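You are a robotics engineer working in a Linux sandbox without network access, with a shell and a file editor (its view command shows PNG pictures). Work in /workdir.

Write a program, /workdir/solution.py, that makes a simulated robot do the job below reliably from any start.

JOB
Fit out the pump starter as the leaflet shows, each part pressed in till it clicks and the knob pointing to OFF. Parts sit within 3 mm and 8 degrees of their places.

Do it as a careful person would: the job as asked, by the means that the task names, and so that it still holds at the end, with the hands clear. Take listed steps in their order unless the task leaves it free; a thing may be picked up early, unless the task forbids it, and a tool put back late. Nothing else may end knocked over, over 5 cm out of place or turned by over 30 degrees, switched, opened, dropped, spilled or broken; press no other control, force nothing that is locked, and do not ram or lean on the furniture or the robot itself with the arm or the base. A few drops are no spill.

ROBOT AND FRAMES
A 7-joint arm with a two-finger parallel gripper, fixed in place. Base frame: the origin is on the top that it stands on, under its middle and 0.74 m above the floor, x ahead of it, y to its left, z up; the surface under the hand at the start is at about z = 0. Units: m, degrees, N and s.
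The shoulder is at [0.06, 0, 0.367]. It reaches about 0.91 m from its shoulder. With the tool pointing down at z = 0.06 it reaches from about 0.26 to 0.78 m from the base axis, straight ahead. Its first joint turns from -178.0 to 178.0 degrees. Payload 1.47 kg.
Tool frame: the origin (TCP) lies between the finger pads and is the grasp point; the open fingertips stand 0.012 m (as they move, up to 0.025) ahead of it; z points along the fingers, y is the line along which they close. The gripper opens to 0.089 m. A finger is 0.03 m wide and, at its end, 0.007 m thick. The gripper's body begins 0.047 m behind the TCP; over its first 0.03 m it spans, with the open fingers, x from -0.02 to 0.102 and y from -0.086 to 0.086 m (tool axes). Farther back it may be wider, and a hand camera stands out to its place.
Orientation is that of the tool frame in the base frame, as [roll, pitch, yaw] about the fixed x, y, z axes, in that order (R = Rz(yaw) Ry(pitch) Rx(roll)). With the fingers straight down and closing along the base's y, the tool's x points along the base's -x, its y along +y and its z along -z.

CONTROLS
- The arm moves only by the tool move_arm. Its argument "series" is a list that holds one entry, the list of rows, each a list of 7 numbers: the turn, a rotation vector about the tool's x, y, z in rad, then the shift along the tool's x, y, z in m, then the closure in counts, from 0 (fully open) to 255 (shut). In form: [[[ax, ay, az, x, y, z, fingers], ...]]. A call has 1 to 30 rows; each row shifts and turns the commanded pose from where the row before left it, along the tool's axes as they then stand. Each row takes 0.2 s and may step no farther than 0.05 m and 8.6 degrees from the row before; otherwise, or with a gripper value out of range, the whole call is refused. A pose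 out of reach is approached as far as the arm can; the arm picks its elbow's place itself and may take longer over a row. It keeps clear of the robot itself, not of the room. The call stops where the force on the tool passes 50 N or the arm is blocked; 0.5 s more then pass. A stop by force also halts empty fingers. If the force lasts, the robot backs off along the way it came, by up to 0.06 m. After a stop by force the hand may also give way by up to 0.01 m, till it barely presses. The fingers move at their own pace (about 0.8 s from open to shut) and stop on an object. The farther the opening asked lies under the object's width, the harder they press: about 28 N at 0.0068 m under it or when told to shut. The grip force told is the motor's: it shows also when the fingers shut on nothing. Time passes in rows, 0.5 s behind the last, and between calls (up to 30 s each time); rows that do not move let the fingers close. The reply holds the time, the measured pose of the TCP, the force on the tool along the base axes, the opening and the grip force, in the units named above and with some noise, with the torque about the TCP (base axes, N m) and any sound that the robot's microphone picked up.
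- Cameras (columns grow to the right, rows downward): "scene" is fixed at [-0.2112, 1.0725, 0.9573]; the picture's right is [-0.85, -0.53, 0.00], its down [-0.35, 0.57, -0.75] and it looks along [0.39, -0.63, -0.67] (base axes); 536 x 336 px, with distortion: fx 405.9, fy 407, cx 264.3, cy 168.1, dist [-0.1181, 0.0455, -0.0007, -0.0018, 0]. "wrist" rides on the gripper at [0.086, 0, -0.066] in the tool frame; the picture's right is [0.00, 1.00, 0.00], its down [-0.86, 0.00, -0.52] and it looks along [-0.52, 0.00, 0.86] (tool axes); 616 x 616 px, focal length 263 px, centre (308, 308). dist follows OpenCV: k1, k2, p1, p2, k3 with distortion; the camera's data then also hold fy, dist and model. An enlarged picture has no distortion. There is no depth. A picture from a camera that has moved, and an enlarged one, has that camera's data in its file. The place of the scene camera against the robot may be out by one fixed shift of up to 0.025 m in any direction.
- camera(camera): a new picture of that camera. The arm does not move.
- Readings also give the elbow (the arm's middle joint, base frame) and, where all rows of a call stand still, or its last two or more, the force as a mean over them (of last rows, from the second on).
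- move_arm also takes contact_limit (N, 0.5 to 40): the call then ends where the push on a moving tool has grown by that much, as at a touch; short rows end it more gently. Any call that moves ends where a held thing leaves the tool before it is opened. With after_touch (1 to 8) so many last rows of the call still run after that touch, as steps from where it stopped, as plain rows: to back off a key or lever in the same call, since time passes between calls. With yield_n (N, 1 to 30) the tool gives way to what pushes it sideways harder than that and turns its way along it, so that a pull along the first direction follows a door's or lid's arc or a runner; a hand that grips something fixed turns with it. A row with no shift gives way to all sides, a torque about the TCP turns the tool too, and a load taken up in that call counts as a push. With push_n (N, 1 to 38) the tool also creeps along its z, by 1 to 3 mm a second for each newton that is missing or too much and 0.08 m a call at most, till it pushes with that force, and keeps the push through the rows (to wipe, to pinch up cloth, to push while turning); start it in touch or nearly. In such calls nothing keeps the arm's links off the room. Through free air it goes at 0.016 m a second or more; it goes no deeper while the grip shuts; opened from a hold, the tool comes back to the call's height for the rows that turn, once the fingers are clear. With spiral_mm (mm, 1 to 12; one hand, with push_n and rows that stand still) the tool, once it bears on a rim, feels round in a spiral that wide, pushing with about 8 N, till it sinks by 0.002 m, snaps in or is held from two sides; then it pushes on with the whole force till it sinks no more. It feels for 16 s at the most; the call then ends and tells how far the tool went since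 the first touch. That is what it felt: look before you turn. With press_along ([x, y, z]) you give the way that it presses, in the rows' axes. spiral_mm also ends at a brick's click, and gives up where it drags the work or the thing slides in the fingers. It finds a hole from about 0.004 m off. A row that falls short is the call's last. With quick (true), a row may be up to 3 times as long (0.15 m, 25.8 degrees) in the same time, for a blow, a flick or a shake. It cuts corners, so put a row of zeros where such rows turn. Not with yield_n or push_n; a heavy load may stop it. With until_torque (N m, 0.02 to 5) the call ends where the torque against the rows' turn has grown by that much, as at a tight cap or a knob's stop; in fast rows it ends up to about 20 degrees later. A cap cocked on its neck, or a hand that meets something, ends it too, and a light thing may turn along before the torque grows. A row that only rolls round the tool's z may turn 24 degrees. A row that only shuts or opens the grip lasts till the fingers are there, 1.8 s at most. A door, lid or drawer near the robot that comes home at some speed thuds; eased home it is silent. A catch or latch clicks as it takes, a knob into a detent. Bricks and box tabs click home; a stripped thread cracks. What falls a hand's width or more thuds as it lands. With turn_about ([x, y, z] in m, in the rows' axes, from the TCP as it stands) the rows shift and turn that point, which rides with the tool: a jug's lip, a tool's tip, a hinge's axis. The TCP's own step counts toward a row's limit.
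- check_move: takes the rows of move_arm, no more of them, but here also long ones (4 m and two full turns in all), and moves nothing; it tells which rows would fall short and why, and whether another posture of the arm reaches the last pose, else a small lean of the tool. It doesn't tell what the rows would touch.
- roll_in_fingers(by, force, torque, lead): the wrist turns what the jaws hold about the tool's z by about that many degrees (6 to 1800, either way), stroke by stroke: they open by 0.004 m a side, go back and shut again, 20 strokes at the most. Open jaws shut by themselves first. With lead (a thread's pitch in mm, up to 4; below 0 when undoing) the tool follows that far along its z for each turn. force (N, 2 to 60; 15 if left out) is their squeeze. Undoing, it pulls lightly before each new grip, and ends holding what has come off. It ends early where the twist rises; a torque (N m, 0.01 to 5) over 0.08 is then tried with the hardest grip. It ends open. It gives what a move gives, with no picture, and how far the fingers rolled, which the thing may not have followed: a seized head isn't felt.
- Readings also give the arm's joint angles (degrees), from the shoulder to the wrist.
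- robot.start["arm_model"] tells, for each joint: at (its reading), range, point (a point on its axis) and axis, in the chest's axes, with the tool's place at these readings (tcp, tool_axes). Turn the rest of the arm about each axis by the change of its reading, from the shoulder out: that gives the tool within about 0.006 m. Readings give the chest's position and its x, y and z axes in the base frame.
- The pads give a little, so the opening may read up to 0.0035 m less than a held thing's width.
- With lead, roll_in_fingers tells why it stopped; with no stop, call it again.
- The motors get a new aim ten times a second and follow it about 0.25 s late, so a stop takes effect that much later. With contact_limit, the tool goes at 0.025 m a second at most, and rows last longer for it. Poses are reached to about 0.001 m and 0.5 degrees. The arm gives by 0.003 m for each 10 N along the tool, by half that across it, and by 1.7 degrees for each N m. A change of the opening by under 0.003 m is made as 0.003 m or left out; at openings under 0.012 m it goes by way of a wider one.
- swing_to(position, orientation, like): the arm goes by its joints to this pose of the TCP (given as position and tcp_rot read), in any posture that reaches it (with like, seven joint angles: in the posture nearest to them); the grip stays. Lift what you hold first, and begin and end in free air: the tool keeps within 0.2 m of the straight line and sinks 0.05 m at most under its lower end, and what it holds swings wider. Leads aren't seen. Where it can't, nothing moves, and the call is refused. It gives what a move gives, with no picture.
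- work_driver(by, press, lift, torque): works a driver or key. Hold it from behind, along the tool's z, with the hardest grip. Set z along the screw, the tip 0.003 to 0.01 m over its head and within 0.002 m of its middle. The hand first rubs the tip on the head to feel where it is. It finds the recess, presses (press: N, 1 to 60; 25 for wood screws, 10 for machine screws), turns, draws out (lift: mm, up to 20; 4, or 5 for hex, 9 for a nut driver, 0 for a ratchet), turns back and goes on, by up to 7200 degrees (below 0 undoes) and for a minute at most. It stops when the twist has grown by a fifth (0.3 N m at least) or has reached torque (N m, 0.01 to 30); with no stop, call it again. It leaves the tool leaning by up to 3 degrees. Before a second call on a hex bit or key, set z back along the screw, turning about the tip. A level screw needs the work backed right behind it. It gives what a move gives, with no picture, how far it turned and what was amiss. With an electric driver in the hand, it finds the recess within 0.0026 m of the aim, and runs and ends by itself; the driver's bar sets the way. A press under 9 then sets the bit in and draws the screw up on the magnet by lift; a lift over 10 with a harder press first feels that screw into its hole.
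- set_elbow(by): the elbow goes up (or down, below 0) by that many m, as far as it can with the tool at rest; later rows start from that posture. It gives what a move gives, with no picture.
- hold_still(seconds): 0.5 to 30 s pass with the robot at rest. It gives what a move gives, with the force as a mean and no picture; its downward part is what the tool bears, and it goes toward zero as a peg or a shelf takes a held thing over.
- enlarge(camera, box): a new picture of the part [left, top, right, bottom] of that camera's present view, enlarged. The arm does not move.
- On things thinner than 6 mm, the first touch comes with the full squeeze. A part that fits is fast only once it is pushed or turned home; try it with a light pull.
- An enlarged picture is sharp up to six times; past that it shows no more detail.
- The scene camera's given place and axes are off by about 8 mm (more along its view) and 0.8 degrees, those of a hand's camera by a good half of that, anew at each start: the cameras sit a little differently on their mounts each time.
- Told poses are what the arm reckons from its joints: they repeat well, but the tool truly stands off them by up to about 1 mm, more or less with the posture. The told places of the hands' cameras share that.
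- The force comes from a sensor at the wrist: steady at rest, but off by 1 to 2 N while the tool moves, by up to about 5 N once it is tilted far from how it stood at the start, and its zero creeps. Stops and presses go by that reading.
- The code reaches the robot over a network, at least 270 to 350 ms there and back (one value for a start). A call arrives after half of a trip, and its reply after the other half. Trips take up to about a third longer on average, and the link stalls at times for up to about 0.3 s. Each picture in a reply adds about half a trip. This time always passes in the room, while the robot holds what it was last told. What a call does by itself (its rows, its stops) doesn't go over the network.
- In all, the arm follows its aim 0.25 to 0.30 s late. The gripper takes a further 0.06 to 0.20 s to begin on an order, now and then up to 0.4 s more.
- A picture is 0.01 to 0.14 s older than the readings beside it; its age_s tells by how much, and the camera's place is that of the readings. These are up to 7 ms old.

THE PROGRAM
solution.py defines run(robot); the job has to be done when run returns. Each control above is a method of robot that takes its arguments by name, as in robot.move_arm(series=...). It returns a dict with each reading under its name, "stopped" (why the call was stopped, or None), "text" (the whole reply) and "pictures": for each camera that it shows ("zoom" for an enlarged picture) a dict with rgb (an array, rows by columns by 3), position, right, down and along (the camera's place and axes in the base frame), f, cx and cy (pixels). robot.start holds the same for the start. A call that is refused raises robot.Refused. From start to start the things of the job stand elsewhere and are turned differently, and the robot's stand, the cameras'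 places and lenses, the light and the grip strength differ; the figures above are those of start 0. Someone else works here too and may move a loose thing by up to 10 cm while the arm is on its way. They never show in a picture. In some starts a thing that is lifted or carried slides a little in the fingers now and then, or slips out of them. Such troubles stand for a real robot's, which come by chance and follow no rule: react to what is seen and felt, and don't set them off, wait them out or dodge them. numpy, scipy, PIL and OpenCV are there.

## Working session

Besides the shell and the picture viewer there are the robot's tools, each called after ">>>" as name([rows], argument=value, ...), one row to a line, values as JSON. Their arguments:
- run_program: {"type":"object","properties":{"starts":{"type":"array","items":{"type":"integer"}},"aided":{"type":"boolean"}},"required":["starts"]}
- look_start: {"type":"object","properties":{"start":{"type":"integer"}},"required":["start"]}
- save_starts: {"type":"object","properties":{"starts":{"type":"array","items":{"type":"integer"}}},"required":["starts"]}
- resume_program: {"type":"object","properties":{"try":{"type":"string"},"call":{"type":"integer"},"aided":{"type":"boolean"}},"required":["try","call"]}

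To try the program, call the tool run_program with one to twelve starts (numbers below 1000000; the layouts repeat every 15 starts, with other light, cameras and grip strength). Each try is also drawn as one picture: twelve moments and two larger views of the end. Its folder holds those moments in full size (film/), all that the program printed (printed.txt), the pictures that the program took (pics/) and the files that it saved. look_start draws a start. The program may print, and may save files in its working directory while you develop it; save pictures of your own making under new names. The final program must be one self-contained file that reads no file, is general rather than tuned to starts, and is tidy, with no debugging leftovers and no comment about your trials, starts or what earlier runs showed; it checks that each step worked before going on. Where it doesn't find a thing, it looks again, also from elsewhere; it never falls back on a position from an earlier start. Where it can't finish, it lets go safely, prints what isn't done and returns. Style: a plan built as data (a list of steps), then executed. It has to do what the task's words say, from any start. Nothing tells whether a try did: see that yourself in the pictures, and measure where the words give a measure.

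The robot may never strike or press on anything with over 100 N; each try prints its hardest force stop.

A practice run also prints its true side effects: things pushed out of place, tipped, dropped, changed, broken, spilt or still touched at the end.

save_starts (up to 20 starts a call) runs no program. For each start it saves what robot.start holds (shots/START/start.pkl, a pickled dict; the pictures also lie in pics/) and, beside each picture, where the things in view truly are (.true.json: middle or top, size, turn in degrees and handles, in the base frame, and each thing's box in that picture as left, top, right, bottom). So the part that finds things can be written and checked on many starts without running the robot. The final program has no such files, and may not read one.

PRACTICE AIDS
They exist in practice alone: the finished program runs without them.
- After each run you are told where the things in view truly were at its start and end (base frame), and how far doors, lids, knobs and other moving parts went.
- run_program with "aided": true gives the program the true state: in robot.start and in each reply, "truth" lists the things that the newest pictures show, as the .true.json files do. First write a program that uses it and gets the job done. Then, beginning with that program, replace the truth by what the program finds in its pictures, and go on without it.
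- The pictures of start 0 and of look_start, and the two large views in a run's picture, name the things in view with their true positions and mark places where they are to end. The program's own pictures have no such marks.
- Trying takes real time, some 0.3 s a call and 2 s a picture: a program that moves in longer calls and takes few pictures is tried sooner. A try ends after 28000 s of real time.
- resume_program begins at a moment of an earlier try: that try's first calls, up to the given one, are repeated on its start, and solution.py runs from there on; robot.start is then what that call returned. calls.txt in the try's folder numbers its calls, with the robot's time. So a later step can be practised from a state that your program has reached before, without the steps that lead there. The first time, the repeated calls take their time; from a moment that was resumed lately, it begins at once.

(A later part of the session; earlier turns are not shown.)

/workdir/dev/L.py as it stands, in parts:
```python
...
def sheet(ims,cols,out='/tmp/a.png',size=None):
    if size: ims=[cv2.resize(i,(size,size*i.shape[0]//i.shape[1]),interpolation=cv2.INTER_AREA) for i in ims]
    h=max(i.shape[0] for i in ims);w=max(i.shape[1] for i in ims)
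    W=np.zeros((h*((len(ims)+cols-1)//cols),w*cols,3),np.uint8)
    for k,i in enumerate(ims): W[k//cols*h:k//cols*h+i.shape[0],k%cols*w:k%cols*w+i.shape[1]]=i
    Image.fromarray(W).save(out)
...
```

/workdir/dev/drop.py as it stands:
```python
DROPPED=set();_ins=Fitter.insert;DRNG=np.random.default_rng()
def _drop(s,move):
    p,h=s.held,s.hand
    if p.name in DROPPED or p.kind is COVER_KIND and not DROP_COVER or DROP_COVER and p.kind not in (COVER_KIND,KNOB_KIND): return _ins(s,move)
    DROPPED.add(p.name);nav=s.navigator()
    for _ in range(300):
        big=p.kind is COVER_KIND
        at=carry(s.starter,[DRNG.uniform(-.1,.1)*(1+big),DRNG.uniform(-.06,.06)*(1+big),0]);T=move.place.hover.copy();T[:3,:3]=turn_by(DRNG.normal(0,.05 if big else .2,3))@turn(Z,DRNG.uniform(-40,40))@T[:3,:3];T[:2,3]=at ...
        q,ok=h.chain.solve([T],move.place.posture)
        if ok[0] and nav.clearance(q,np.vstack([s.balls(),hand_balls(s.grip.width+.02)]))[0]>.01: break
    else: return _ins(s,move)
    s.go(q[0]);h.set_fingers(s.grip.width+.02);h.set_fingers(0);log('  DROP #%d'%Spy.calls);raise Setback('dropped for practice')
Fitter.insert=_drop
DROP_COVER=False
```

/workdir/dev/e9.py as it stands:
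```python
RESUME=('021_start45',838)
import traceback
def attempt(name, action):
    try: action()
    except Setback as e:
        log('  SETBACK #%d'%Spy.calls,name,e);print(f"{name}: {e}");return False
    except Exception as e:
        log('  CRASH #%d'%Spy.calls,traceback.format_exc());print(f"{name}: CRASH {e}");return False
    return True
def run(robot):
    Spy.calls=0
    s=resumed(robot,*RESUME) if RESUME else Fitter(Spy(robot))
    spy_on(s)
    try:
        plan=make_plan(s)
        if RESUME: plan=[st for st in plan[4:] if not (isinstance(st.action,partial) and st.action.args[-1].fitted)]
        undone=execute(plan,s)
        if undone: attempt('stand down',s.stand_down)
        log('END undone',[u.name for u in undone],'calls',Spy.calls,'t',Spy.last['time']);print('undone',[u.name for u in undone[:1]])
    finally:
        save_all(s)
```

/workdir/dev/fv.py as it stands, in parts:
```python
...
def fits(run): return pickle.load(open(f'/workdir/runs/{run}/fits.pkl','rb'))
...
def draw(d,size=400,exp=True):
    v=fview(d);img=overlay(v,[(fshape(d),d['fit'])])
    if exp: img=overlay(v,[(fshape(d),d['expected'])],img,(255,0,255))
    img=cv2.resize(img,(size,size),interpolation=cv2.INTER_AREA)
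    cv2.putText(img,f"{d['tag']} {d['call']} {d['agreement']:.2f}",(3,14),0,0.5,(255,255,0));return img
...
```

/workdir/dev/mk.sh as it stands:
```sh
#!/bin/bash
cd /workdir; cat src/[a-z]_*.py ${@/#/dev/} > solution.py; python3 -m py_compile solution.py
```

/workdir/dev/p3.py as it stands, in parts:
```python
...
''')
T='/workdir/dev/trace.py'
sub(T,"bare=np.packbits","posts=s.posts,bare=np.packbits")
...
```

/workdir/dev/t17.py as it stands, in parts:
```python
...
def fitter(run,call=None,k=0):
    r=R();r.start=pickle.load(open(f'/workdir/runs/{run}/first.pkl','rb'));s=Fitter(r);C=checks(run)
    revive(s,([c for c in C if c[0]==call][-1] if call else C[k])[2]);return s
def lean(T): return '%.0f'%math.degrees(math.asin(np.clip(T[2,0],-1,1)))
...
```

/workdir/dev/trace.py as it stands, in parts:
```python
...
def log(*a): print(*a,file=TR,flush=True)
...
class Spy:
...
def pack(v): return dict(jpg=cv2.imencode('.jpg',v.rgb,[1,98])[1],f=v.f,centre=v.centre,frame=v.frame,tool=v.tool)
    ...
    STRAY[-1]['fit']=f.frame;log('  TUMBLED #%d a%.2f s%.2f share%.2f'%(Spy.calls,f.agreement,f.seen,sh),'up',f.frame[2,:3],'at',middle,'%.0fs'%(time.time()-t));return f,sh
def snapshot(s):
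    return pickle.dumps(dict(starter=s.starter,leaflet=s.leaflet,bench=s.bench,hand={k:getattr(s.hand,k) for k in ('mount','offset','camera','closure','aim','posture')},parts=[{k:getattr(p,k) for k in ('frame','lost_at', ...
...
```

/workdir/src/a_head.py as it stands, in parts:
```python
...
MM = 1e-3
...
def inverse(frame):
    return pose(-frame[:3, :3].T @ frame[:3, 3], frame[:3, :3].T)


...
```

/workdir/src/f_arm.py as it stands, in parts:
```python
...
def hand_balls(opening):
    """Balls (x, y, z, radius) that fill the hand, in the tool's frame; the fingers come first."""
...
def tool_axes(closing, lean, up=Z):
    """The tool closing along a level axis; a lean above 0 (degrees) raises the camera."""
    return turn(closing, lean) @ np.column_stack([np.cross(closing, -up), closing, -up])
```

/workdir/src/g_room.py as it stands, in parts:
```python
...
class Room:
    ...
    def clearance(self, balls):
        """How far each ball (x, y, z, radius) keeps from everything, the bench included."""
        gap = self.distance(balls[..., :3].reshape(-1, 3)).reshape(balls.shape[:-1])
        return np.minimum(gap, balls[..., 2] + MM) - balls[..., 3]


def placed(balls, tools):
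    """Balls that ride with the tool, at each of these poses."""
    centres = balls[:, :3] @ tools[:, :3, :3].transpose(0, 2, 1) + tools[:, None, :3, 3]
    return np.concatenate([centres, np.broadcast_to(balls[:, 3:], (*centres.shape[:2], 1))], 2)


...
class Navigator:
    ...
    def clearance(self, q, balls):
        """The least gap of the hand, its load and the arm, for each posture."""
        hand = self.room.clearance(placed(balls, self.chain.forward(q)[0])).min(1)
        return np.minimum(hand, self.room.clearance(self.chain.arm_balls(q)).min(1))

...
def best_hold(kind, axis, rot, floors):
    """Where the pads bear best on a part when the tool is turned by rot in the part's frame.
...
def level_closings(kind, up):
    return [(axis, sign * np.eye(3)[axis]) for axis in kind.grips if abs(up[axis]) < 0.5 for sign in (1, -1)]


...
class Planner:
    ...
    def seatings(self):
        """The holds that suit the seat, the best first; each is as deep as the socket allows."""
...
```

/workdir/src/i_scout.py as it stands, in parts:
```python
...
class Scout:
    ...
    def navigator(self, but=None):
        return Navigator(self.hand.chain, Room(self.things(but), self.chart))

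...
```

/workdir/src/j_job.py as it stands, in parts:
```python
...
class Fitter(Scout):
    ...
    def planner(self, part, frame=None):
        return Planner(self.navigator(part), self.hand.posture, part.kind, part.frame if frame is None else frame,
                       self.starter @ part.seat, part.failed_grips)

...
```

```bash
cd /workdir/runs; grep -n "==\|SETBACK\|inspect\|LOSE\|heard\|CLICK" 021_start45/trace.txt | cut -c1-150 | sed -n 12,62p; echo; cut -c1-170 023_start45/trace.txt | head -60
```

```text
61:  SETBACK #324 fit the overload trip it is not where it was
121:     10.2:-0 8.1:-0 5.1:-0 3.0:-0 0.9:5 0.8:10 0.8:16 0.7:25(4) 0.6:29 -0.1:32* -> CLICK [-0.04 0.41 -0.12 -0.17 -0.31 -0.01] F [0.2 0.4 0.6]
124:  inspect #385 a1.00 s0.98 [-0.32 0.43 -0.56 -0.45 -0.20 0.32]
137:== first fuse call 400
169:     8.9:-0 6.5:0 5.8:6 4.7:10 3.2:12 1.0:13* -> CLICK [-0.12 0.82 0.97 -0.01 -0.13 -0.21] F [0.  1.2 0.9]
172:  inspect #434 a1.00 s0.76 [0.39 0.09 0.92 -0.00 -0.89 0.68]
188:== second fuse call 452
225:  inspect #488 a1.00 s0.64 [0.47 -0.16 3.40 -0.01 -1.21 0.55]
228:  inspect #491 a0.96 s0.80 [0.58 -0.15 3.27 0.00 -1.16 0.30]
242:     9.8:-0 7.6:-0 4.9:-0 3.8:3 3.7:12(4) 2.3:10 0.0:13* -> CLICK [-0.01 -0.17 0.10 0.20 -0.20 -0.05] F [ 0.  -0.2  0.9]
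245:  inspect #506 a0.99 s0.75 [0.28 -0.13 -0.61 0.00 0.76 -0.51]
261:== blue link plug call 524
334:     10.1:-0 7.6:0 5.0:0 2.4:0 1.0:3 0.8:15 -0.1:17* -> CLICK [-0.11 0.06 -0.14 0.19 -0.02 -0.02] F [ 0.6 -0.6  0.3]
337:  inspect #597 a0.99 s0.77 [-0.24 0.43 -0.04 0.30 -0.99 -0.20]
350:== yellow link plug call 612
432:     10.4:-0 7.7:0 5.3:0 1.8:-0 0.6:9 0.6:10 0.4:19 0.4:25 -0.7:28* -> CLICK [-0.40 0.24 -0.62 0.18 0.47 -0.27] F [-0.4 -0.3  4.5]
435:  inspect #693 a0.76 s0.73 [-0.16 -0.01 -0.11 -0.12 -0.74 0.38]
450:== red link plug call 710
522:     10.2:0 7.6:0 5.3:0 2.8:0 0.8:2 0.7:10 0.5:19 -0.3:21* -> CLICK [-0.25 -0.02 -0.31 0.02 0.13 0.12] F [0.  0.4 0.9]
525:  inspect #782 a1.00 s0.74 [-0.17 0.06 0.10 0.54 -0.71 -0.86]
540:== knob call 799
543:== cover call 803
575:  SETBACK #834 fit the cover the arm stopped on its way (the held thing left the tool; the commanded pose is now the measured one)
580:  LOSE cover #838 [ 0.38 -0.01  0.12]
620:    like = np.maximum(maps[paint], 0.5 * maps["grey"]) if len(self.paints) == 1 else maps[paint]
664:    like = np.maximum(maps[paint], 0.5 * maps["grey"]) if len(self.paints) == 1 else maps[paint]
708:    like = np.maximum(maps[paint], 0.5 * maps["grey"]) if len(self.paints) == 1 else maps[paint]
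752:    like = np.maximum(maps[paint], 0.5 * maps["grey"]) if len(self.paints) == 1 else maps[paint]
796:    like = np.maximum(maps[paint], 0.5 * maps["grey"]) if len(self.paints) == 1 else maps[paint]
840:    like = np.maximum(maps[paint], 0.5 * maps["grey"]) if len(self.paints) == 1 else maps[paint]
884:    like = np.maximum(maps[paint], 0.5 * maps["grey"]) if len(self.paints) == 1 else maps[paint]

== knob call 854
== cover call 858
   #877 POSTURE [ 38.   2.  -0. 118. -23.  87. -36.] [16.1, 1.8, 21.6, 118.7, -23.4, 87.2, -35.4]
 move #879 SEAT 10>12 w15 skew0 c0.6 from [ 0.39 -0.01] to [0.32 0.17]
  confirm #885 a0.90 s0.82 [-0.37 -0.02 0.79 0.18 0.10 0.06]
  first #889 a0.95 s0.70 a0 0.95 w16.0 [-0.86 -0.16 -0.32 0.21 -0.55 -0.03]
  hold #892 a0.97 s0.70 a0 0.97 w16.0 same
  hold #895 a0.97 s0.70 a0 0.97 w16.0 same
  starter #896 a0.53 s0.45 [-0.36 0.44 -0.11 0.05 0.02 0.03]
  press #897 from [0.38 0.08 9.58 0.05 0.20 -0.06]
     6.9:-0 5.0:-0 1.6:0 1.1:6 1.1:11 1.0:16 0.1:21(4)* -> CLICK [-0.62 0.18 0.08 0.05 -0.19 -0.08] F [0.2 0.7 1.8]
  inspect #908 a0.91 s0.82 [-0.19 -0.13 0.27 -0.00 -0.04 -0.12]
== knob call 923
 move #927 bench -0>-0 w26 skew0 c1.2 from [ 0.38 -0.01] to [ 0.4 -0.1]
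  confirm #930 a1.00 s1.00 [-0.46 0.19 -0.16 -0.09 -0.13 0.01]
  first #934 a0.85 s0.72 a0 0.85 w26.0 [-0.44 0.22 -0.24 0.02 0.02 0.06]
  hold #937 a0.98 s0.72 a0 0.98 w26.0 same
   #939 t1415 move_arm stopped in row 1: the held thing left the tool; the commanded pose is now the measured one F [0.3, 0.4, 0.3]
  SETBACK #939 fit the knob, pointing to OFF it has slipped out of the fingers
  LOSE knob #943 [ 0.4  -0.1   0.04]
 move #946 SEAT -25>-25 w26 skew0 c1.8 from [ 0.4  -0.11] to [0.29 0.08]
  confirm #951 a0.94 s1.00 [-0.31 0.19 -0.46 0.05 -0.02 -0.15]
  first #955 a0.90 s0.79 a0 0.90 w26.0 [-0.31 0.19 0.89 -0.03 -0.07 -0.14]
   #958 POSTURE [ 14.  -2.  -0. 153.   8.  53.   8.] [2.1, -2.3, 12.3, 153.7, 8.2, 53.0, 7.8]
  hold #959 a0.90 s0.78 a0 0.90 w26.0 same
  hold #962 a0.90 s0.78 a0 0.90 w26.0 same
  starter #963 a0.83 s0.27 [0.10 -0.47 -0.14 0.01 -0.00 -0.06]
  press #970 from [-0.33 -0.61 11.18 -0.26 0.18 -0.02]
     9.3:3 9.2:11 -> none [0.27 0.09 9.28 -0.26 0.28 -0.02] F [-0.5 -0.3  0.4]
  inspect #974 a0.91 s0.79 [-0.03 -0.83 8.95 0.09 0.81 0.45]
  hold #976 a0.88 s0.78 a0 0.88 w26.0 same
  starter #977 a0.83 s0.27 [0.19 -0.34 -0.21 0.03 -0.01 -0.06]
  press #978 from [-0.03 -0.11 10.58 0.17 -0.12 -0.14]
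     9.0:3 9.0:10 -> none [-0.13 -0.11 8.98 0.08 -0.12 0.00] F [-0.1  0.1  0.1]
   #982 t1472 move_arm the tool went since the first touch: [-0.0005, 0.0006, -0.0078] / stopped in row 5: it sank and bears again, or is held from two sides; the command
  press #983 from [-0.63 0.29 1.18 0.08 -0.12 0.00]
     1.0:6 0.9:13 -0.1:16* -> CLICK [-1.13 0.19 -0.12 -0.10 -0.22 -0.01] F [ 1.2  0.7 -3.2]
  inspect #990 a0.92 s1.00 [-0.18 -0.54 -0.22 -0.02 -0.78 0.24]
END undone [] calls 1009 t 1510.7
```

View /workdir/runs/021_start45/film.png

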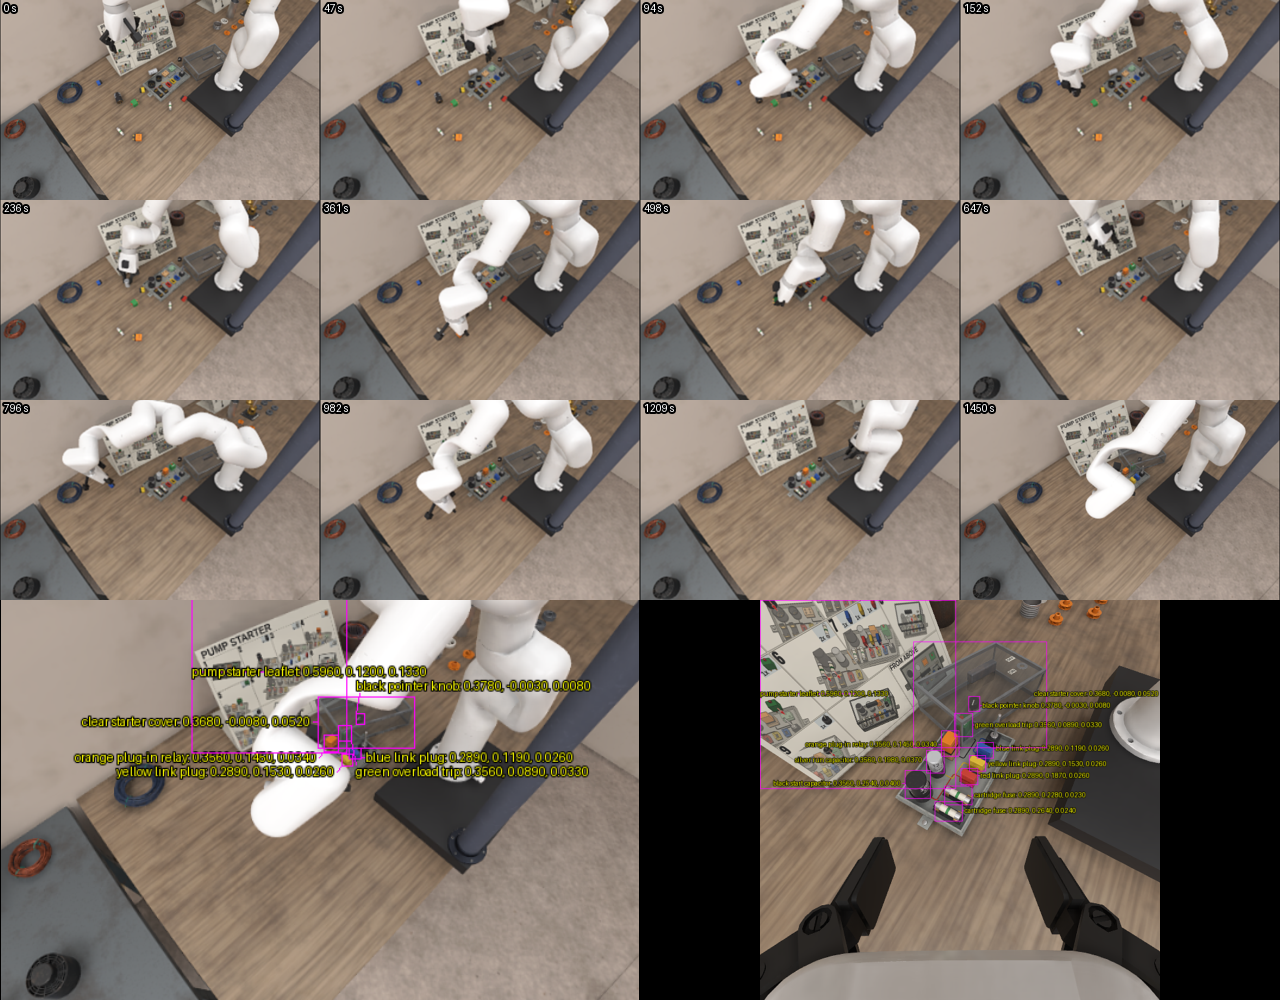

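```bash
cd /workdir/dev; sed -i "1s/.*/RESUME=None/" e9.py
python3 - <<'EOF'
s=open('drop.py').read()
s=s.replace("DROPPED=set()","DROPPED=[]").replace("if p.name in DROPPED or","if DROPPED.count(p.name)>=(3 if DROP_COVER else 1) or").replace("DROPPED.add(","DROPPED.append(").replace("DROP_COVER=False","DROP_COVER=True")
open('drop.py','w').write(s)
s=open('trace.py').read()
if '_ftc' not in s:
    s=s.replace("def snapshot(s):","""_ftc=find_tilted_cover
def find_tilted_cover(views,near,bench):
    t=time.time();f=_ftc(views,near,bench)
    STRAY.append(dict(call=Spy.calls,part=Spy.part,views=[pack(v) for v in views],earlier=[],middle=[near],state=snapshot(Spy.job),fit=f.frame))
    log('  TILTED #%d a%.2f s%.2f'%(Spy.calls,f.agreement,f.seen),'up',f.frame[2,:3],'at',f.frame[:3,3],'near',near,'%.0fs'%(time.time()-t));return f
def snapshot(s):""")
    open('trace.py','w').write(s)
EOF
./mk.sh trace.py e9.py drop.py; cat an.py
```

```text
import sys,re,glob
# anomalies in traces
for pat in sys.argv[1:]:
  for d in sorted(glob.glob(f'/workdir/runs/{pat}*')):
    try: L=open(d+'/trace.txt').read().split('\n')
    except FileNotFoundError: continue
    print('#####',d.split('/')[-1]);part=''
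    for i,l in enumerate(L):
        if l.startswith('=='): part=l[3:].split(' call')[0][:9];continue
        show=any(k in l for k in ('SETBACK','CRASH','Error','LOSE','MAKE ROOM','CHANGE','TUMBLED','DROP','MISSING','REFUSED','END','-> none')) or (l.startswith('   #') and 'POSTURE' not in l)
        m=re.match(r'  (hold|first|confirm|inspect|starter) #\d+ a([\d.]+)',l)
        if m and (float(m[2])<(0.62 if m[1]=='starter' else 0.72) or (m[1]=='hold' and 'same' not in l and max(abs(float(x)) for x in l.split('[')[1].strip(']').split())>6)): show=True
        if l.startswith(' move') and (float(re.search(r' c([\d.]+)',l)[1])>4.5): show=True
        if 'stops so far' in l and 'stopped' not in l: show=False
        if show:
            l=l.replace('the held thing left the tool; the commanded pose is now the measured one','LEFT TOOL').strip()
            if '-> none' in l: w=l.split(' -> ');l=' '.join(w[0].split()[-4:])+' -> none'
            print('  ',part,'|',l[:170])
```

>>> run_program(starts=[0,1,3,8])

```text
start 0: the program ran to its end; ended at 4525 s after 2699 calls; force stops 0; side effects: none; picture: runs/024_start0/film.png
truly, at the start (base frame, m): black start capacitor middle [0.414, 0.443, 0.018], turned -111.0 degrees; silver run capacitor middle [0.419, 0.186, 0.014], turned 164.0 degrees; orange plug-in relay middle [0.18, 0.513, 0.011], turned -44.0 degrees; green overload trip middle [0.333, 0.397, 0.013], turned 174.0 degrees; cartridge fuse middle [0.191, 0.274, 0.007], turned 46.0 degrees; cartridge fuse middle [0.261, 0.551, 0.007], turned 90.0 degrees; red link plug middle [0.173, 0.188, 0.007], turned 10.0 degrees; yellow link plug middle [0.369, 0.314, 0.007], turned 57.0 degrees; blue link plug middle [0.581, 0.457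, 0.007], turned -101.0 degrees; clear starter cover middle [0.243, -0.089, 0.04], turned -104.0 degrees; black pointer knob middle [0.378, -0.003, 0.008], turned 13.0 degrees
truly, at the end (base frame, m): black start capacitor middle [0.356, 0.254, 0.04], turned 151.0 degrees; silver run capacitor middle [0.356, 0.198, 0.037], turned -90.0 degrees; cartridge fuse middle [0.29, 0.264, 0.023], turned 90.0 degrees; yellow link plug middle [0.289, 0.153, 0.026], turned 90.0 degrees; blue link plug middle [0.289, 0.119, 0.026], turned 90.0 degrees; clear starter cover middle [0.488, 0.034, 0.064], turned -96.0 degrees
fit the run capacitor: the arm stopped on its way (the held thing left the tool; the commanded pose is now the measured one)
fit the cover: dropped for practice
fit the cover: it is not to be found
fit the cover: it is not to be found
fit the cover: it is not to be found
fit the cover: it is not to be found
fit the cover: it is not to be found
fit the cover: it is not to be found
fit the cover: it is not to be found
undone ['fit the cover']

start 1: the program ran to its end; ended at 1826 s after 1176 calls; force stops 0; side effects: none; picture: runs/024_start1/film.png
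truly, at the start (base frame, m): black start capacitor middle [0.644, -0.294, 0.018], turned -42.0 degrees; silver run capacitor middle [0.56, -0.233, 0.014], turned 1.0 degrees; orange plug-in relay middle [0.617, -0.033, 0.011], turned -76.0 degrees; green overload trip middle [0.707, -0.462, 0.013], turned -69.0 degrees; cartridge fuse middle [0.599, -0.14, 0.007], turned 47.0 degrees; cartridge fuse middle [0.763, -0.236, 0.007], turned 88.0 degrees; red link plug middle [0.463, -0.151, 0.007], turned -24.0 degrees; yellow link plug middle [0.643, -0.216, 0.007], turned -38.0 degrees; blue link plug middle [0.582, -0.39, 0.007], turned 131.0 degrees; clear starter cover middle [0.126, -0.333, 0.04], turned 160.0 degrees; black pointer knob middle [0.309, -0.166, 0.008], turned 66.0 degrees
truly, at the end (base frame, m): black start capacitor middle [0.504, -0.306, 0.04], turned 29.0 degrees; silver run capacitor middle [0.448, -0.306, 0.037], turned 51.0 degrees; orange plug-in relay middle [0.395, -0.306, 0.034], turned 0.0 degrees; green overload trip middle [0.339, -0.306, 0.033], turned 180.0 degrees; cartridge fuse middle [0.514, -0.239, 0.023], turned 0.0 degrees; cartridge fuse middle [0.478, -0.24, 0.023], turned 0.0 degrees; red link plug middle [0.437, -0.239, 0.026], turned 180.0 degrees; yellow link plug middle [0.403, -0.239, 0.026], turned 0.0 degrees; blue link plug middle [0.369, -0.239, 0.026], turned 0.0 degrees; clear starter cover middle [0.42, -0.27, 0.054], turned -180.0 degrees; black pointer knob middle [0.119, -0.466, 0.008], turned -143.0 degrees; wound spare stator middle [-0.02, -0.6, 0.029], turned -160.0 degrees; pump starter leaflet middle [0.42, -0.559, 0.133], turned 180.0 degrees; strainer ring middle [-0.19, -0.36, 0.015], turned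 180.0 degrees; orange stage impeller middle [-0.19, -0.27, 0.009], turned -131.0 degrees; white bearing spider middle [-0.285, -0.36, 0.006], turned 180.0 degrees
fit the start capacitor: it is not where it was
fit the cover: dropped for practice
fit the cover: dropped for practice
fit the cover: dropped for practice
fit the knob, pointing to OFF: the fingers met something
fit the knob, pointing to OFF: the fingers met something
fit the knob, pointing to OFF: dropped for practice
fit the knob, pointing to OFF: dropped for practice
fit the knob, pointing to OFF: dropped for practice
fit the knob, pointing to OFF: it is not where it was
fit the knob, pointing to OFF: the fingers met something
fit the knob, pointing to OFF: the fingers did not close on it
undone ['fit the knob, pointing to OFF']

start 3: the program ran to its end; ended at 859 s after 556 calls; force stops 0; side effects: none; picture: runs/024_start3/film.png
truly, at the start (base frame, m): black start capacitor middle [0.014, -0.194, 0.018], turned 55.0 degrees; silver run capacitor middle [0.154, -0.193, 0.014], turned -104.0 degrees; orange plug-in relay middle [0.32, -0.141, 0.011], turned 136.0 degrees; green overload trip middle [0.495, -0.229, 0.013], turned -148.0 degrees; cartridge fuse middle [0.223, -0.371, 0.007], turned -69.0 degrees; cartridge fuse middle [0.168, 0.091, 0.007], turned 74.0 degrees; red link plug middle [0.276, -0.309, 0.007], turned 6.0 degrees; yellow link plug middle [0.257, -0.128, 0.007], turned 114.0 degrees; blue link plug middle [0.293, 0.083, 0.007], turned -48.0 degrees; clear starter cover middle [0.553, -0.542, 0.04], turned -19.0 degrees; black pointer knob middle [0.582, -0.308, 0.008], turned 148.0 degrees
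truly, at the end (base frame, m): black start capacitor middle [0.355, -0.205, 0.04], turned 67.0 degrees; silver run capacitor middle [0.395, -0.245, 0.038], turned 82.0 degrees; orange plug-in relay middle [0.432, -0.282, 0.034], turned 135.0 degrees; green overload trip middle [0.472, -0.322, 0.033], turned -45.0 degrees; cartridge fuse middle [0.3, -0.246, 0.023], turned -45.0 degrees; cartridge fuse middle [0.154, 0.1, 0.007], turned 64.0 degrees; red link plug middle [0.276, -0.309, 0.007], turned 6.0 degrees; yellow link plug middle [0.257, -0.128, 0.007], turned 114.0 degrees; blue link plug middle [0.293, 0.083, 0.007], turned -48.0 degrees; clear starter cover middle [0.553, -0.542, 0.04], turned -19.0 degrees; black pointer knob middle [0.582, -0.308, 0.008], turned 148.0 degrees; drop cable coil middle [0.297, 0.255, 0.011], turned -25.0 degrees; winding wire coil middle [0.071, 0.495, 0.009], turned -25.0 degrees
fit the second fuse: the fingers did not close on it
fit the second fuse: the fingers did not close on it
fit the second fuse: there is no way to take it
fit the second fuse: the fingers did not close on it
fit the second fuse: there is no way to take it
fit the second fuse: the fingers did not close on it
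fit the second fuse: there is no way to take it
fit the second fuse: there is no way to take it
undone ['fit the second fuse']

start 8: the program ran to its end; ended at 3119 s after 1996 calls; force stops 0; side effects: none; picture: runs/024_start8/film.png
truly, at the start (base frame, m): black start capacitor middle [0.716, -0.19, 0.018], turned -54.0 degrees; silver run capacitor middle [0.807, -0.263, 0.014], turned 32.0 degrees; orange plug-in relay middle [0.506, -0.371, 0.011], turned -10.0 degrees; green overload trip middle [0.533, -0.304, 0.013], turned -37.0 degrees; cartridge fuse middle [0.329, -0.41, 0.007], turned 81.0 degrees; cartridge fuse middle [0.624, -0.106, 0.007], turned -9.0 degrees; red link plug middle [0.791, -0.356, 0.007], turned 111.0 degrees; yellow link plug middle [0.426, -0.407, 0.007], turned 43.0 degrees; blue link plug middle [0.614, -0.244, 0.007], turned -5.0 degrees; clear starter cover middle [0.03, -0.359, 0.04], turned 175.0 degrees; black pointer knob middle [0.247, -0.093, 0.008], turned 133.0 degrees
truly, at the end (base frame, m): black start capacitor middle [0.404, -0.306, 0.04], turned -30.0 degrees; silver run capacitor middle [0.348, -0.306, 0.037], turned -70.0 degrees; orange plug-in relay middle [0.295, -0.306, 0.034], turned 0.0 degrees; green overload trip middle [0.239, -0.306, 0.033], turned 180.0 degrees; cartridge fuse middle [0.414, -0.24, 0.023], turned 0.0 degrees; red link plug middle [0.337, -0.239, 0.026], turned -1.0 degrees; yellow link plug middle [0.303, -0.239, 0.026], turned 179.0 degrees; blue link plug middle [0.269, -0.239, 0.026], turned 0.0 degrees; clear starter cover middle [0.32, -0.27, 0.054], turned 180.0 degrees; black pointer knob middle [0.004, -0.481, 0.008], turned 57.0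 degrees; wound spare stator middle [-0.12, -0.6, 0.029], turned -160.0 degrees; pump starter leaflet middle [0.337, -0.573, 0.133], turned 178.0 degrees; strainer ring middle [-0.29, -0.36, 0.015], turned 180.0 degrees; orange stage impeller middle [-0.29, -0.27, 0.009], turned -131.0 degrees; white bearing spider middle [-0.385, -0.36, 0.006], turned 180.0 degrees
fit the run capacitor: it has slipped out of the fingers
fit the overload trip: it is not where it was
fit the overload trip: the arm stopped on its way (the held thing left the tool; the commanded pose is now the measured one)
fit the overload trip: it has slipped out of the fingers
fit the overload trip: the arm stopped on its way (the held thing left the tool; the commanded pose is now the measured one)
fit the blue link plug: it has turned too far in the fingers
fit the yellow link plug: the arm stopped on its way (the held thing left the tool; the commanded pose is now the measured one)
fit the cover: dropped for practice
fit the cover: there is no free way for the arm
fit the cover: there is no free way for the arm
fit the cover: dropped for practice
fit the cover: dropped for practice
fit the knob, pointing to OFF: dropped for practice
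fit the knob, pointing to OFF: dropped for practice
fit the knob, pointing to OFF: the fingers did not close on it
fit the knob, pointing to OFF: the fingers did not close on it
fit the knob, pointing to OFF: it is not where it was
fit the knob, pointing to OFF: the fingers did not close on it
fit the knob, pointing to OFF: it is not where it was
fit the knob, pointing to OFF: it lies a little differently
undone ['fit the knob, pointing to OFF']
```

```bash
cd /workdir/dev; sed -i "s/'TUMBLED',/'TUMBLED','TILTED',/" an.py; python3 an.py 024_start3 | head -40; grep -A40 "== second fuse" ../runs/024_start3/trace.txt | cut -c1-160 | head -50
```

```text
##### 024_start3
   start cap | REFUSED swing_to it found no way there; nothing moved
   second fu | move #454 bench -36>-36 w51 skew38 c6.0 from [0.17 0.09] to [ 0.32 -0.03]
   second fu | SETBACK #465 fit the second fuse the fingers did not close on it
   second fu | move #469 bench 48>48 w51 skew38 c6.2 from [0.17 0.09] to [ 0.28 -0.4 ]
   second fu | SETBACK #480 fit the second fuse the fingers did not close on it
   second fu | MAKE ROOM #484
   second fu | SETBACK #492 fit the second fuse there is no way to take it
   second fu | move #495 bench 36>36 w51 skew38 c7.8 from [0.17 0.09] to [ 0.26 -0.4 ]
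   second fu | SETBACK #504 fit the second fuse the fingers did not close on it
   second fu | MAKE ROOM #508
   second fu | SETBACK #516 fit the second fuse there is no way to take it
   second fu | move #519 bench -36>-36 w51 skew28 c6.1 from [0.17 0.09] to [ 0.32 -0.03]
   second fu | SETBACK #530 fit the second fuse the fingers did not close on it
   second fu | MAKE ROOM #535
   second fu | SETBACK #543 fit the second fuse there is no way to take it
   second fu | MAKE ROOM #546
   second fu | SETBACK #554 fit the second fuse there is no way to take it
   second fu | END undone ['fit the second fuse', 'fit the blue link plug', 'fit the yellow link plug', 'fit the red link plug', 'lay the knob ready', 'fit the cover', 'fit the knob, po
== second fuse call 449
 move #454 bench -36>-36 w51 skew38 c6.0 from [0.17 0.09] to [ 0.32 -0.03]
  confirm #460 a0.94 s1.00 [0.92 0.34 -0.08 0.02 0.08 0.24]
  SETBACK #465 fit the second fuse the fingers did not close on it
 move #469 bench 48>48 w51 skew38 c6.2 from [0.17 0.09] to [ 0.28 -0.4 ]
  confirm #475 a0.92 s0.87 [0.92 -0.71 -0.13 0.10 -0.13 0.03]
  SETBACK #480 fit the second fuse the fingers did not close on it
  MAKE ROOM #484
  SETBACK #492 fit the second fuse there is no way to take it
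 move #495 bench 36>36 w51 skew38 c7.8 from [0.17 0.09] to [ 0.26 -0.4 ]
  confirm #499 a0.93 s0.90 [0.61 -0.27 -0.46 -0.01 -0.04 -0.02]
  SETBACK #504 fit the second fuse the fingers did not close on it
  MAKE ROOM #508
  SETBACK #516 fit the second fuse there is no way to take it
 move #519 bench -36>-36 w51 skew28 c6.1 from [0.17 0.09] to [ 0.32 -0.03]
  confirm #525 a0.96 s1.00 [1.07 -0.01 0.01 0.02 -0.03 -0.31]
  SETBACK #530 fit the second fuse the fingers did not close on it
  MAKE ROOM #535
  SETBACK #543 fit the second fuse there is no way to take it
  MAKE ROOM #546
  SETBACK #554 fit the second fuse there is no way to take it
END undone ['fit the second fuse', 'fit the blue link plug', 'fit the yellow link plug', 'fit the red link plug', 'lay the knob ready', 'fit the cover', 'fit th
```

```bash
cd /workdir/dev; grep TILTED ../runs/024_start0/trace.txt | head -5; grep -c TILTED ../runs/024_start0/trace.txt; grep -A12 "DROP" ../runs/024_start0/trace.txt | cut -c1-170 | head -14; cat t20.py fv.py
```

```text
  TILTED #887 a0.51 s0.88 up [0.   0.61 0.79] at [0.5  0.03 0.05] near [0.43 0.1  0.05] 3s
  TILTED #944 a0.25 s0.98 up [-0.   -0.1   0.99] at [0.32 0.15 0.01] near [0.42 0.17 0.05] 3s
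  TILTED #959 a0.45 s0.89 up [ 0.  -0.6  0.8] at [0.5  0.03 0.05] near [ 0.42 -0.08  0.05] 3s
  TILTED #974 a0.17 s0.98 up [ 0.01 -0.26  0.96] at [0.32 0.17 0.02] near [0.22 0.17 0.05] 3s
  TILTED #988 a0.17 s1.00 up [-0.48 -0.07  0.87] at [0.54 0.51 0.07] near [0.42 0.42 0.05] 3s
91
  DROP #861
  SETBACK #861 fit the cover dropped for practice
  LOSE cover #865 [0.43 0.1  0.13]
   #866 POSTURE [ 28.  -2.   0. 126.  -9.  62. 133.] [8.9, -1.9, 19.1, 126.2, -8.2, 62.2, 132.1]
   #880 POSTURE [-25.   2.   0. 119.  29.  82.  45.] [-12.0, 2.2, -12.7, 118.9, 28.8, 81.9, 45.3]
  TILTED #887 a0.51 s0.88 up [0.   0.61 0.79] at [0.5  0.03 0.05] near [0.43 0.1  0.05] 3s
   #941 POSTURE [ 23.   0.   1. 121.   1.  79.   2.] [39.6, 0.2, -15.9, 121.5, 1.5, 79.3, 2.5]
  TILTED #944 a0.25 s0.98 up [-0.   -0.1   0.99] at [0.32 0.15 0.01] near [0.42 0.17 0.05] 3s
   #953 POSTURE [ 27.   2.  -0. 119. -27.  83. -44.] [13.7, 2.1, 13.7, 118.8, -27.9, 83.0, -43.2]
  TILTED #959 a0.45 s0.89 up [ 0.  -0.6  0.8] at [0.5  0.03 0.05] near [ 0.42 -0.08  0.05] 3s
  TILTED #974 a0.17 s0.98 up [ 0.01 -0.26  0.96] at [0.32 0.17 0.02] near [0.22 0.17 0.05] 3s
  TILTED #988 a0.17 s1.00 up [-0.48 -0.07  0.87] at [0.54 0.51 0.07] near [0.42 0.42 0.05] 3s
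  TILTED #1003 a0.24 s0.99 up [ 0.45 -0.41  0.79] at [0.26 0.34 0.13] near [0.22 0.42 0.05] 3s
from L import *
run=sys.argv[1];a,b=map(int,sys.argv[2:4])
fs=[f for f in sorted(glob.glob(f'/workdir/runs/{run}/pics/*.png')) if a<=int(f.split('/')[-1].split('_')[0])<=b]
ims=[]
for f in fs[:12]:
    i=cv2.resize(np.array(Image.open(f).convert('RGB')),(370,370),interpolation=cv2.INTER_AREA);cv2.putText(i,f.split('/')[-1],(3,14),0,.5,(255,255,0));ims.append(i)
sheet(ims,4)
from L import *
def fits(run): return pickle.load(open(f'/workdir/runs/{run}/fits.pkl','rb'))
def fview(d):
    rgb=cv2.imdecode(d['jpg'],1)
    return View(dict(rgb=rgb,f=d['f'],cx=d['centre'][0]+.5,cy=d['centre'][1]+.5,position=d['frame'][:3,3],right=d['frame'][:3,0],down=d['frame'][:3,1],along=d['frame'][:3,2]))
def fshape(d): return STARTER if d['tag']=='starter' else leaflet_parts()[d['part']].kind.shape
def draw(d,size=400,exp=True):
    v=fview(d);img=overlay(v,[(fshape(d),d['fit'])])
    if exp: img=overlay(v,[(fshape(d),d['expected'])],img,(255,0,255))
    img=cv2.resize(img,(size,size),interpolation=cv2.INTER_AREA)
    cv2.putText(img,f"{d['tag']} {d['call']} {d['agreement']:.2f}",(3,14),0,0.5,(255,255,0));return img
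if __name__=='__main__':
    F=fits(sys.argv[1]);calls=[int(c) for c in sys.argv[2:]]
    ims=[draw(d,size=500 if len(calls)<=6 else 380) for c in calls for d in F if d['call']==c]
    sheet(ims,3 if len(ims)<=6 else 4)
```

```bash
cd /workdir/dev; for d in ../runs/*_start3 ../runs/*_start18 ../runs/*_start33; do [ -f $d/trace.txt ] && echo $d && grep -h "from \[0.1[67] 0.09\]" $d/trace.txt | head -3; done; python3 - <<'EOF'
from fv import *
F=fits('024_start3')
ims=[draw(d,size=380) for d in F if d['call'] in (460,475,499,525)]
fs=sorted(glob.glob('/workdir/runs/024_start3/pics/*wrist.png'))
n=[f for f in fs if 480<int(f.split('/')[-1].split('_')[0])<520][:2]
ims+=[cv2.resize(np.array(Image.open(f).convert('RGB')),(380,380)) for f in n]
sheet(ims,3)
EOF
sed -n 455,468p ../runs/024_start3/calls.txt
```

```text
../runs/024_start3
 move #454 bench -36>-36 w51 skew38 c6.0 from [0.17 0.09] to [ 0.32 -0.03]
 move #469 bench 48>48 w51 skew38 c6.2 from [0.17 0.09] to [ 0.28 -0.4 ]
 move #495 bench 36>36 w51 skew38 c7.8 from [0.17 0.09] to [ 0.26 -0.4 ]
../runs/017_start33
 move #382 SEAT 38>38 w14 skew0 c3.5 from [0.17 0.09] to [ 0.33 -0.27]
455 653.1 s move_arm
456 654.9 s swing_to
457 656.9 s swing_to
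458 658.7 s swing_to
459 660.5 s swing_to
460 660.7 s enlarge
461 662.0 s move_arm
462 665.0 s move_arm
463 666.6 s move_arm
464 668.7 s move_arm
465 671.6 s move_arm
466 673.3 s swing_to
467 674.9 s swing_to
468 675.2 s camera
```

View /tmp/a.png

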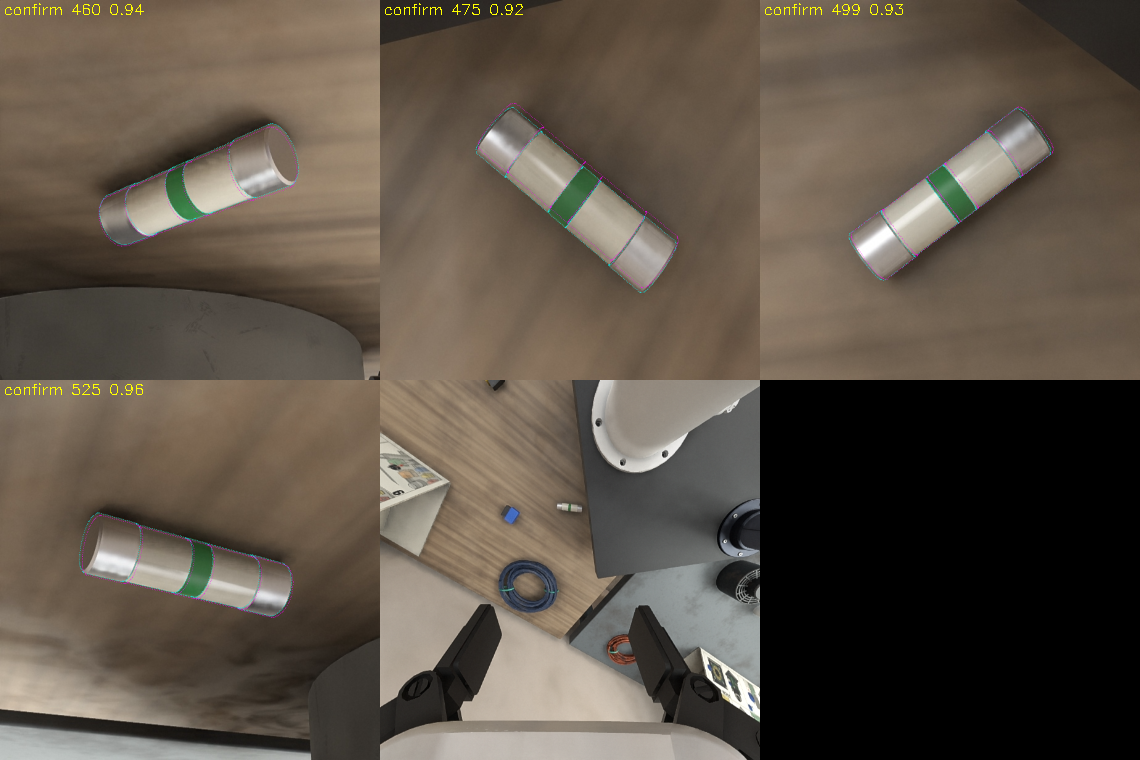

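```bash
cd /workdir/dev; ./mk.sh; grep -n "def hand_balls" -B14 -A22 ../src/f_arm.py; cat > t27.py <<'EOF'
from t17 import *
s=fitter('024_start3',449);p=s.parts[5];P=s.planner(p);kind=p.kind
for st in P.seatings(): print('w%.0f'%(st.width*1e3),lean(st.place.tool),'%.2f'%st.cost,end=' | ')
print()
for (axis,closing),ln in itertools.product(level_closings(kind,kind.up),P.LEAN_COSTS):
    if closing.sum()<0: continue
    width,rot=kind.grips[axis][0],tool_axes(closing,ln,kind.up);o=[]
    for tips in kind.tips+np.array([0,2,4,6]):
        hold,cover=best_hold(kind,axis,rot,[(kind.up,tips*MM)]);tools=np.array([P.seat@inverse(hold)])
        o.append('%.1f/%.1f/%.2f'%(P.navigator.room.clearance(placed(hand_balls(width),tools)).min()*1e3,P.navigator.room.clearance(placed(hand_balls(width+.008),tools)).min()*1e3,cover))
    print(axis,ln,*o)
EOF
OMP_NUM_THREADS=1 python3 t27.py; grep -A12 "#382 SEAT" ../runs/017_start33/trace.txt | cut -c1-150
```

```text
11-
12-
13-def tip_lead(opening):
14-    """How far the fingertips stand ahead of the TCP."""
15-    return float(np.interp(opening, OPENINGS, TIP_LEADS))
16-
17-
18-def finger_shape(opening):
19-    side, tip = opening / MM / 2, tip_lead(opening) / MM
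20-    sections = ((tip, 0, 7), (tip - 22, 0, 11), (tip - 42, 0, 18), (tip - 60, 0, 22))
21-    return Shape([Solid([(x, s * (side + y), z) for z, *ys in sections for y in ys for x in (-15, 15)])
22-                  for s in (-1, 1)] + [block((44, 2 * side + 90), (-70, tip - 56))])
23-
24-
25:def hand_balls(opening):
26-    """Balls (x, y, z, radius) that fill the hand, in the tool's frame; the fingers come first."""
27-    side, tip = opening / MM / 2, tip_lead(opening) / MM
28-    balls = [(x * (15 - r), s * (side + r), tip - back, r)
29-             for back, r, across in ((2.5, 3.5, 5), (9, 4, 4), (17, 5, 3), (27, 6, 3), (38, 8, 2))
30-             for x in np.linspace(-1, 1, across) for s in (-1, 1)]
31-    balls += [(0, s * (side + out), z, r) for s in (-1, 1)
32-              for out, z, r in ((10, tip - 53, 14), (18, tip - 68, 15), (28, -68, 16))]
33-    balls += [(0, y, -68, 23) for y in (-32, 0, 32)] + [(0, y, -97, 32) for y in (-24, 24)]
34-    balls += [(0, y, -128, 38) for y in (-16, 16)] + [(-38, y, z, 20) for y in (-14, 14) for z in (-100, -120)]
35-    balls += [(86, 0, -66, 21), (68, 0, -88, 10), (52, 0, -104, 10), (0, 0, -165, 52), (0, 0, -205, 48)]
36-    return np.array(balls) * MM
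37-
38-
39-FINGER_BALLS = 34
40-
41-
42-class Chain:
43-    """Forward and inverse kinematics, for many postures at a time."""
44-
45-    def __init__(self, start):
46-        model, chest = start["arm_model"], np.array(start["chest position"])
47-        self.zero = np.radians(model["at"])
w51 -0 1.06 | w51 12 1.22 | w51 -12 1.33 | w51 -25 2.07 | w51 0 2.21 | w51 12 2.30 | w51 -12 2.55 | w51 25 2.58 | w14 -0 3.12 | w14 0 3.12 | 
0 0 0.9/3.3/0.51 0.9/3.3/0.30 0.9/3.3/0.00 1.1/3.4/0.00
0 12 0.6/3.1/0.18 0.4/2.9/0.00 0.0/2.7/0.00 0.4/2.9/0.00
0 25 -0.0/2.8/0.08 -1.0/2.2/0.00 -1.5/2.0/0.00 -0.3/2.5/0.00
0 38 -0.6/2.5/0.08 -2.2/1.8/0.00 -1.7/1.9/0.00 -0.0/2.7/0.00
0 -12 0.6/3.1/0.18 0.4/2.9/0.00 0.0/2.7/0.00 0.4/2.9/0.00
0 -25 -0.0/2.8/0.08 -1.0/2.2/0.00 -1.5/2.0/0.00 -0.3/2.5/0.00
0 -38 -0.6/0.5/0.08 -2.2/-2.2/0.00 -1.8/-2.7/0.00 -1.9/-2.6/0.00
2 0 -3.0/0.6/0.71 -1.0/1.9/0.50 1.0/3.5/0.30 1.8/5.3/0.00
2 12 -2.5/0.9/0.56 -0.5/2.2/0.35 1.6/4.0/0.18 2.4/4.7/0.00
2 25 -1.7/-0.2/0.43 0.1/0.8/0.26 2.3/2.6/0.10 3.7/2.2/0.00
2 38 -1.5/-3.9/0.39 0.1/-3.2/0.19 0.7/-2.1/0.06 5.0/3.0/0.00
2 -12 -2.5/0.9/0.56 -0.5/2.2/0.35 1.6/4.0/0.18 2.4/6.6/0.00
2 -25 -1.7/1.3/0.43 0.1/2.7/0.26 2.3/4.6/0.10 3.7/5.7/0.00
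2 -38 -1.5/1.3/0.39 0.5/2.8/0.19 2.5/4.6/0.06 -6.2/-6.2/0.00
 move #382 SEAT 38>38 w14 skew0 c3.5 from [0.17 0.09] to [ 0.33 -0.27]
  LOSE second fuse #391 [0.17 0.09 0.01]
  confirm #391 a0.00 s0.88 [0.00 0.00 0.00 0.00 -0.00 0.00]
  SETBACK #391 fit the second fuse it is not where it was
 move #395 SEAT -12>-12 w14 skew0 c2.6 from [0.25 0.12] to [ 0.33 -0.27]
  confirm #402 a0.98 s1.00 [-0.21 -0.69 -0.15 0.02 -0.20 -0.03]
  first #406 a0.95 s0.54 a0 0.95 w13.9 [0.31 0.29 -0.26 0.01 -0.12 0.04]
   #408 POSTURE [-11.   2.   0. 155.  17.  30.  40.] [9.2, 2.0, -19.6, 155.5, 17.9, 29.8, 39.2]
   #409 POSTURE [-50.   2.  -0. 144.  20.  37.  68.] [-33.4, 1.6, -17.3, 144.5, 21.1, 37.1, 67.2]
  hold #412 a0.96 s0.55 a0 0.96 w13.9 same
  hold #415 a0.96 s0.55 a0 0.96 w13.9 same
  starter #416 a0.83 s0.48 [0.14 0.41 -0.04 0.00 0.02 -0.05]
  press #421 from [-0.11 -0.10 11.30 0.01 -0.46 -0.38]
```

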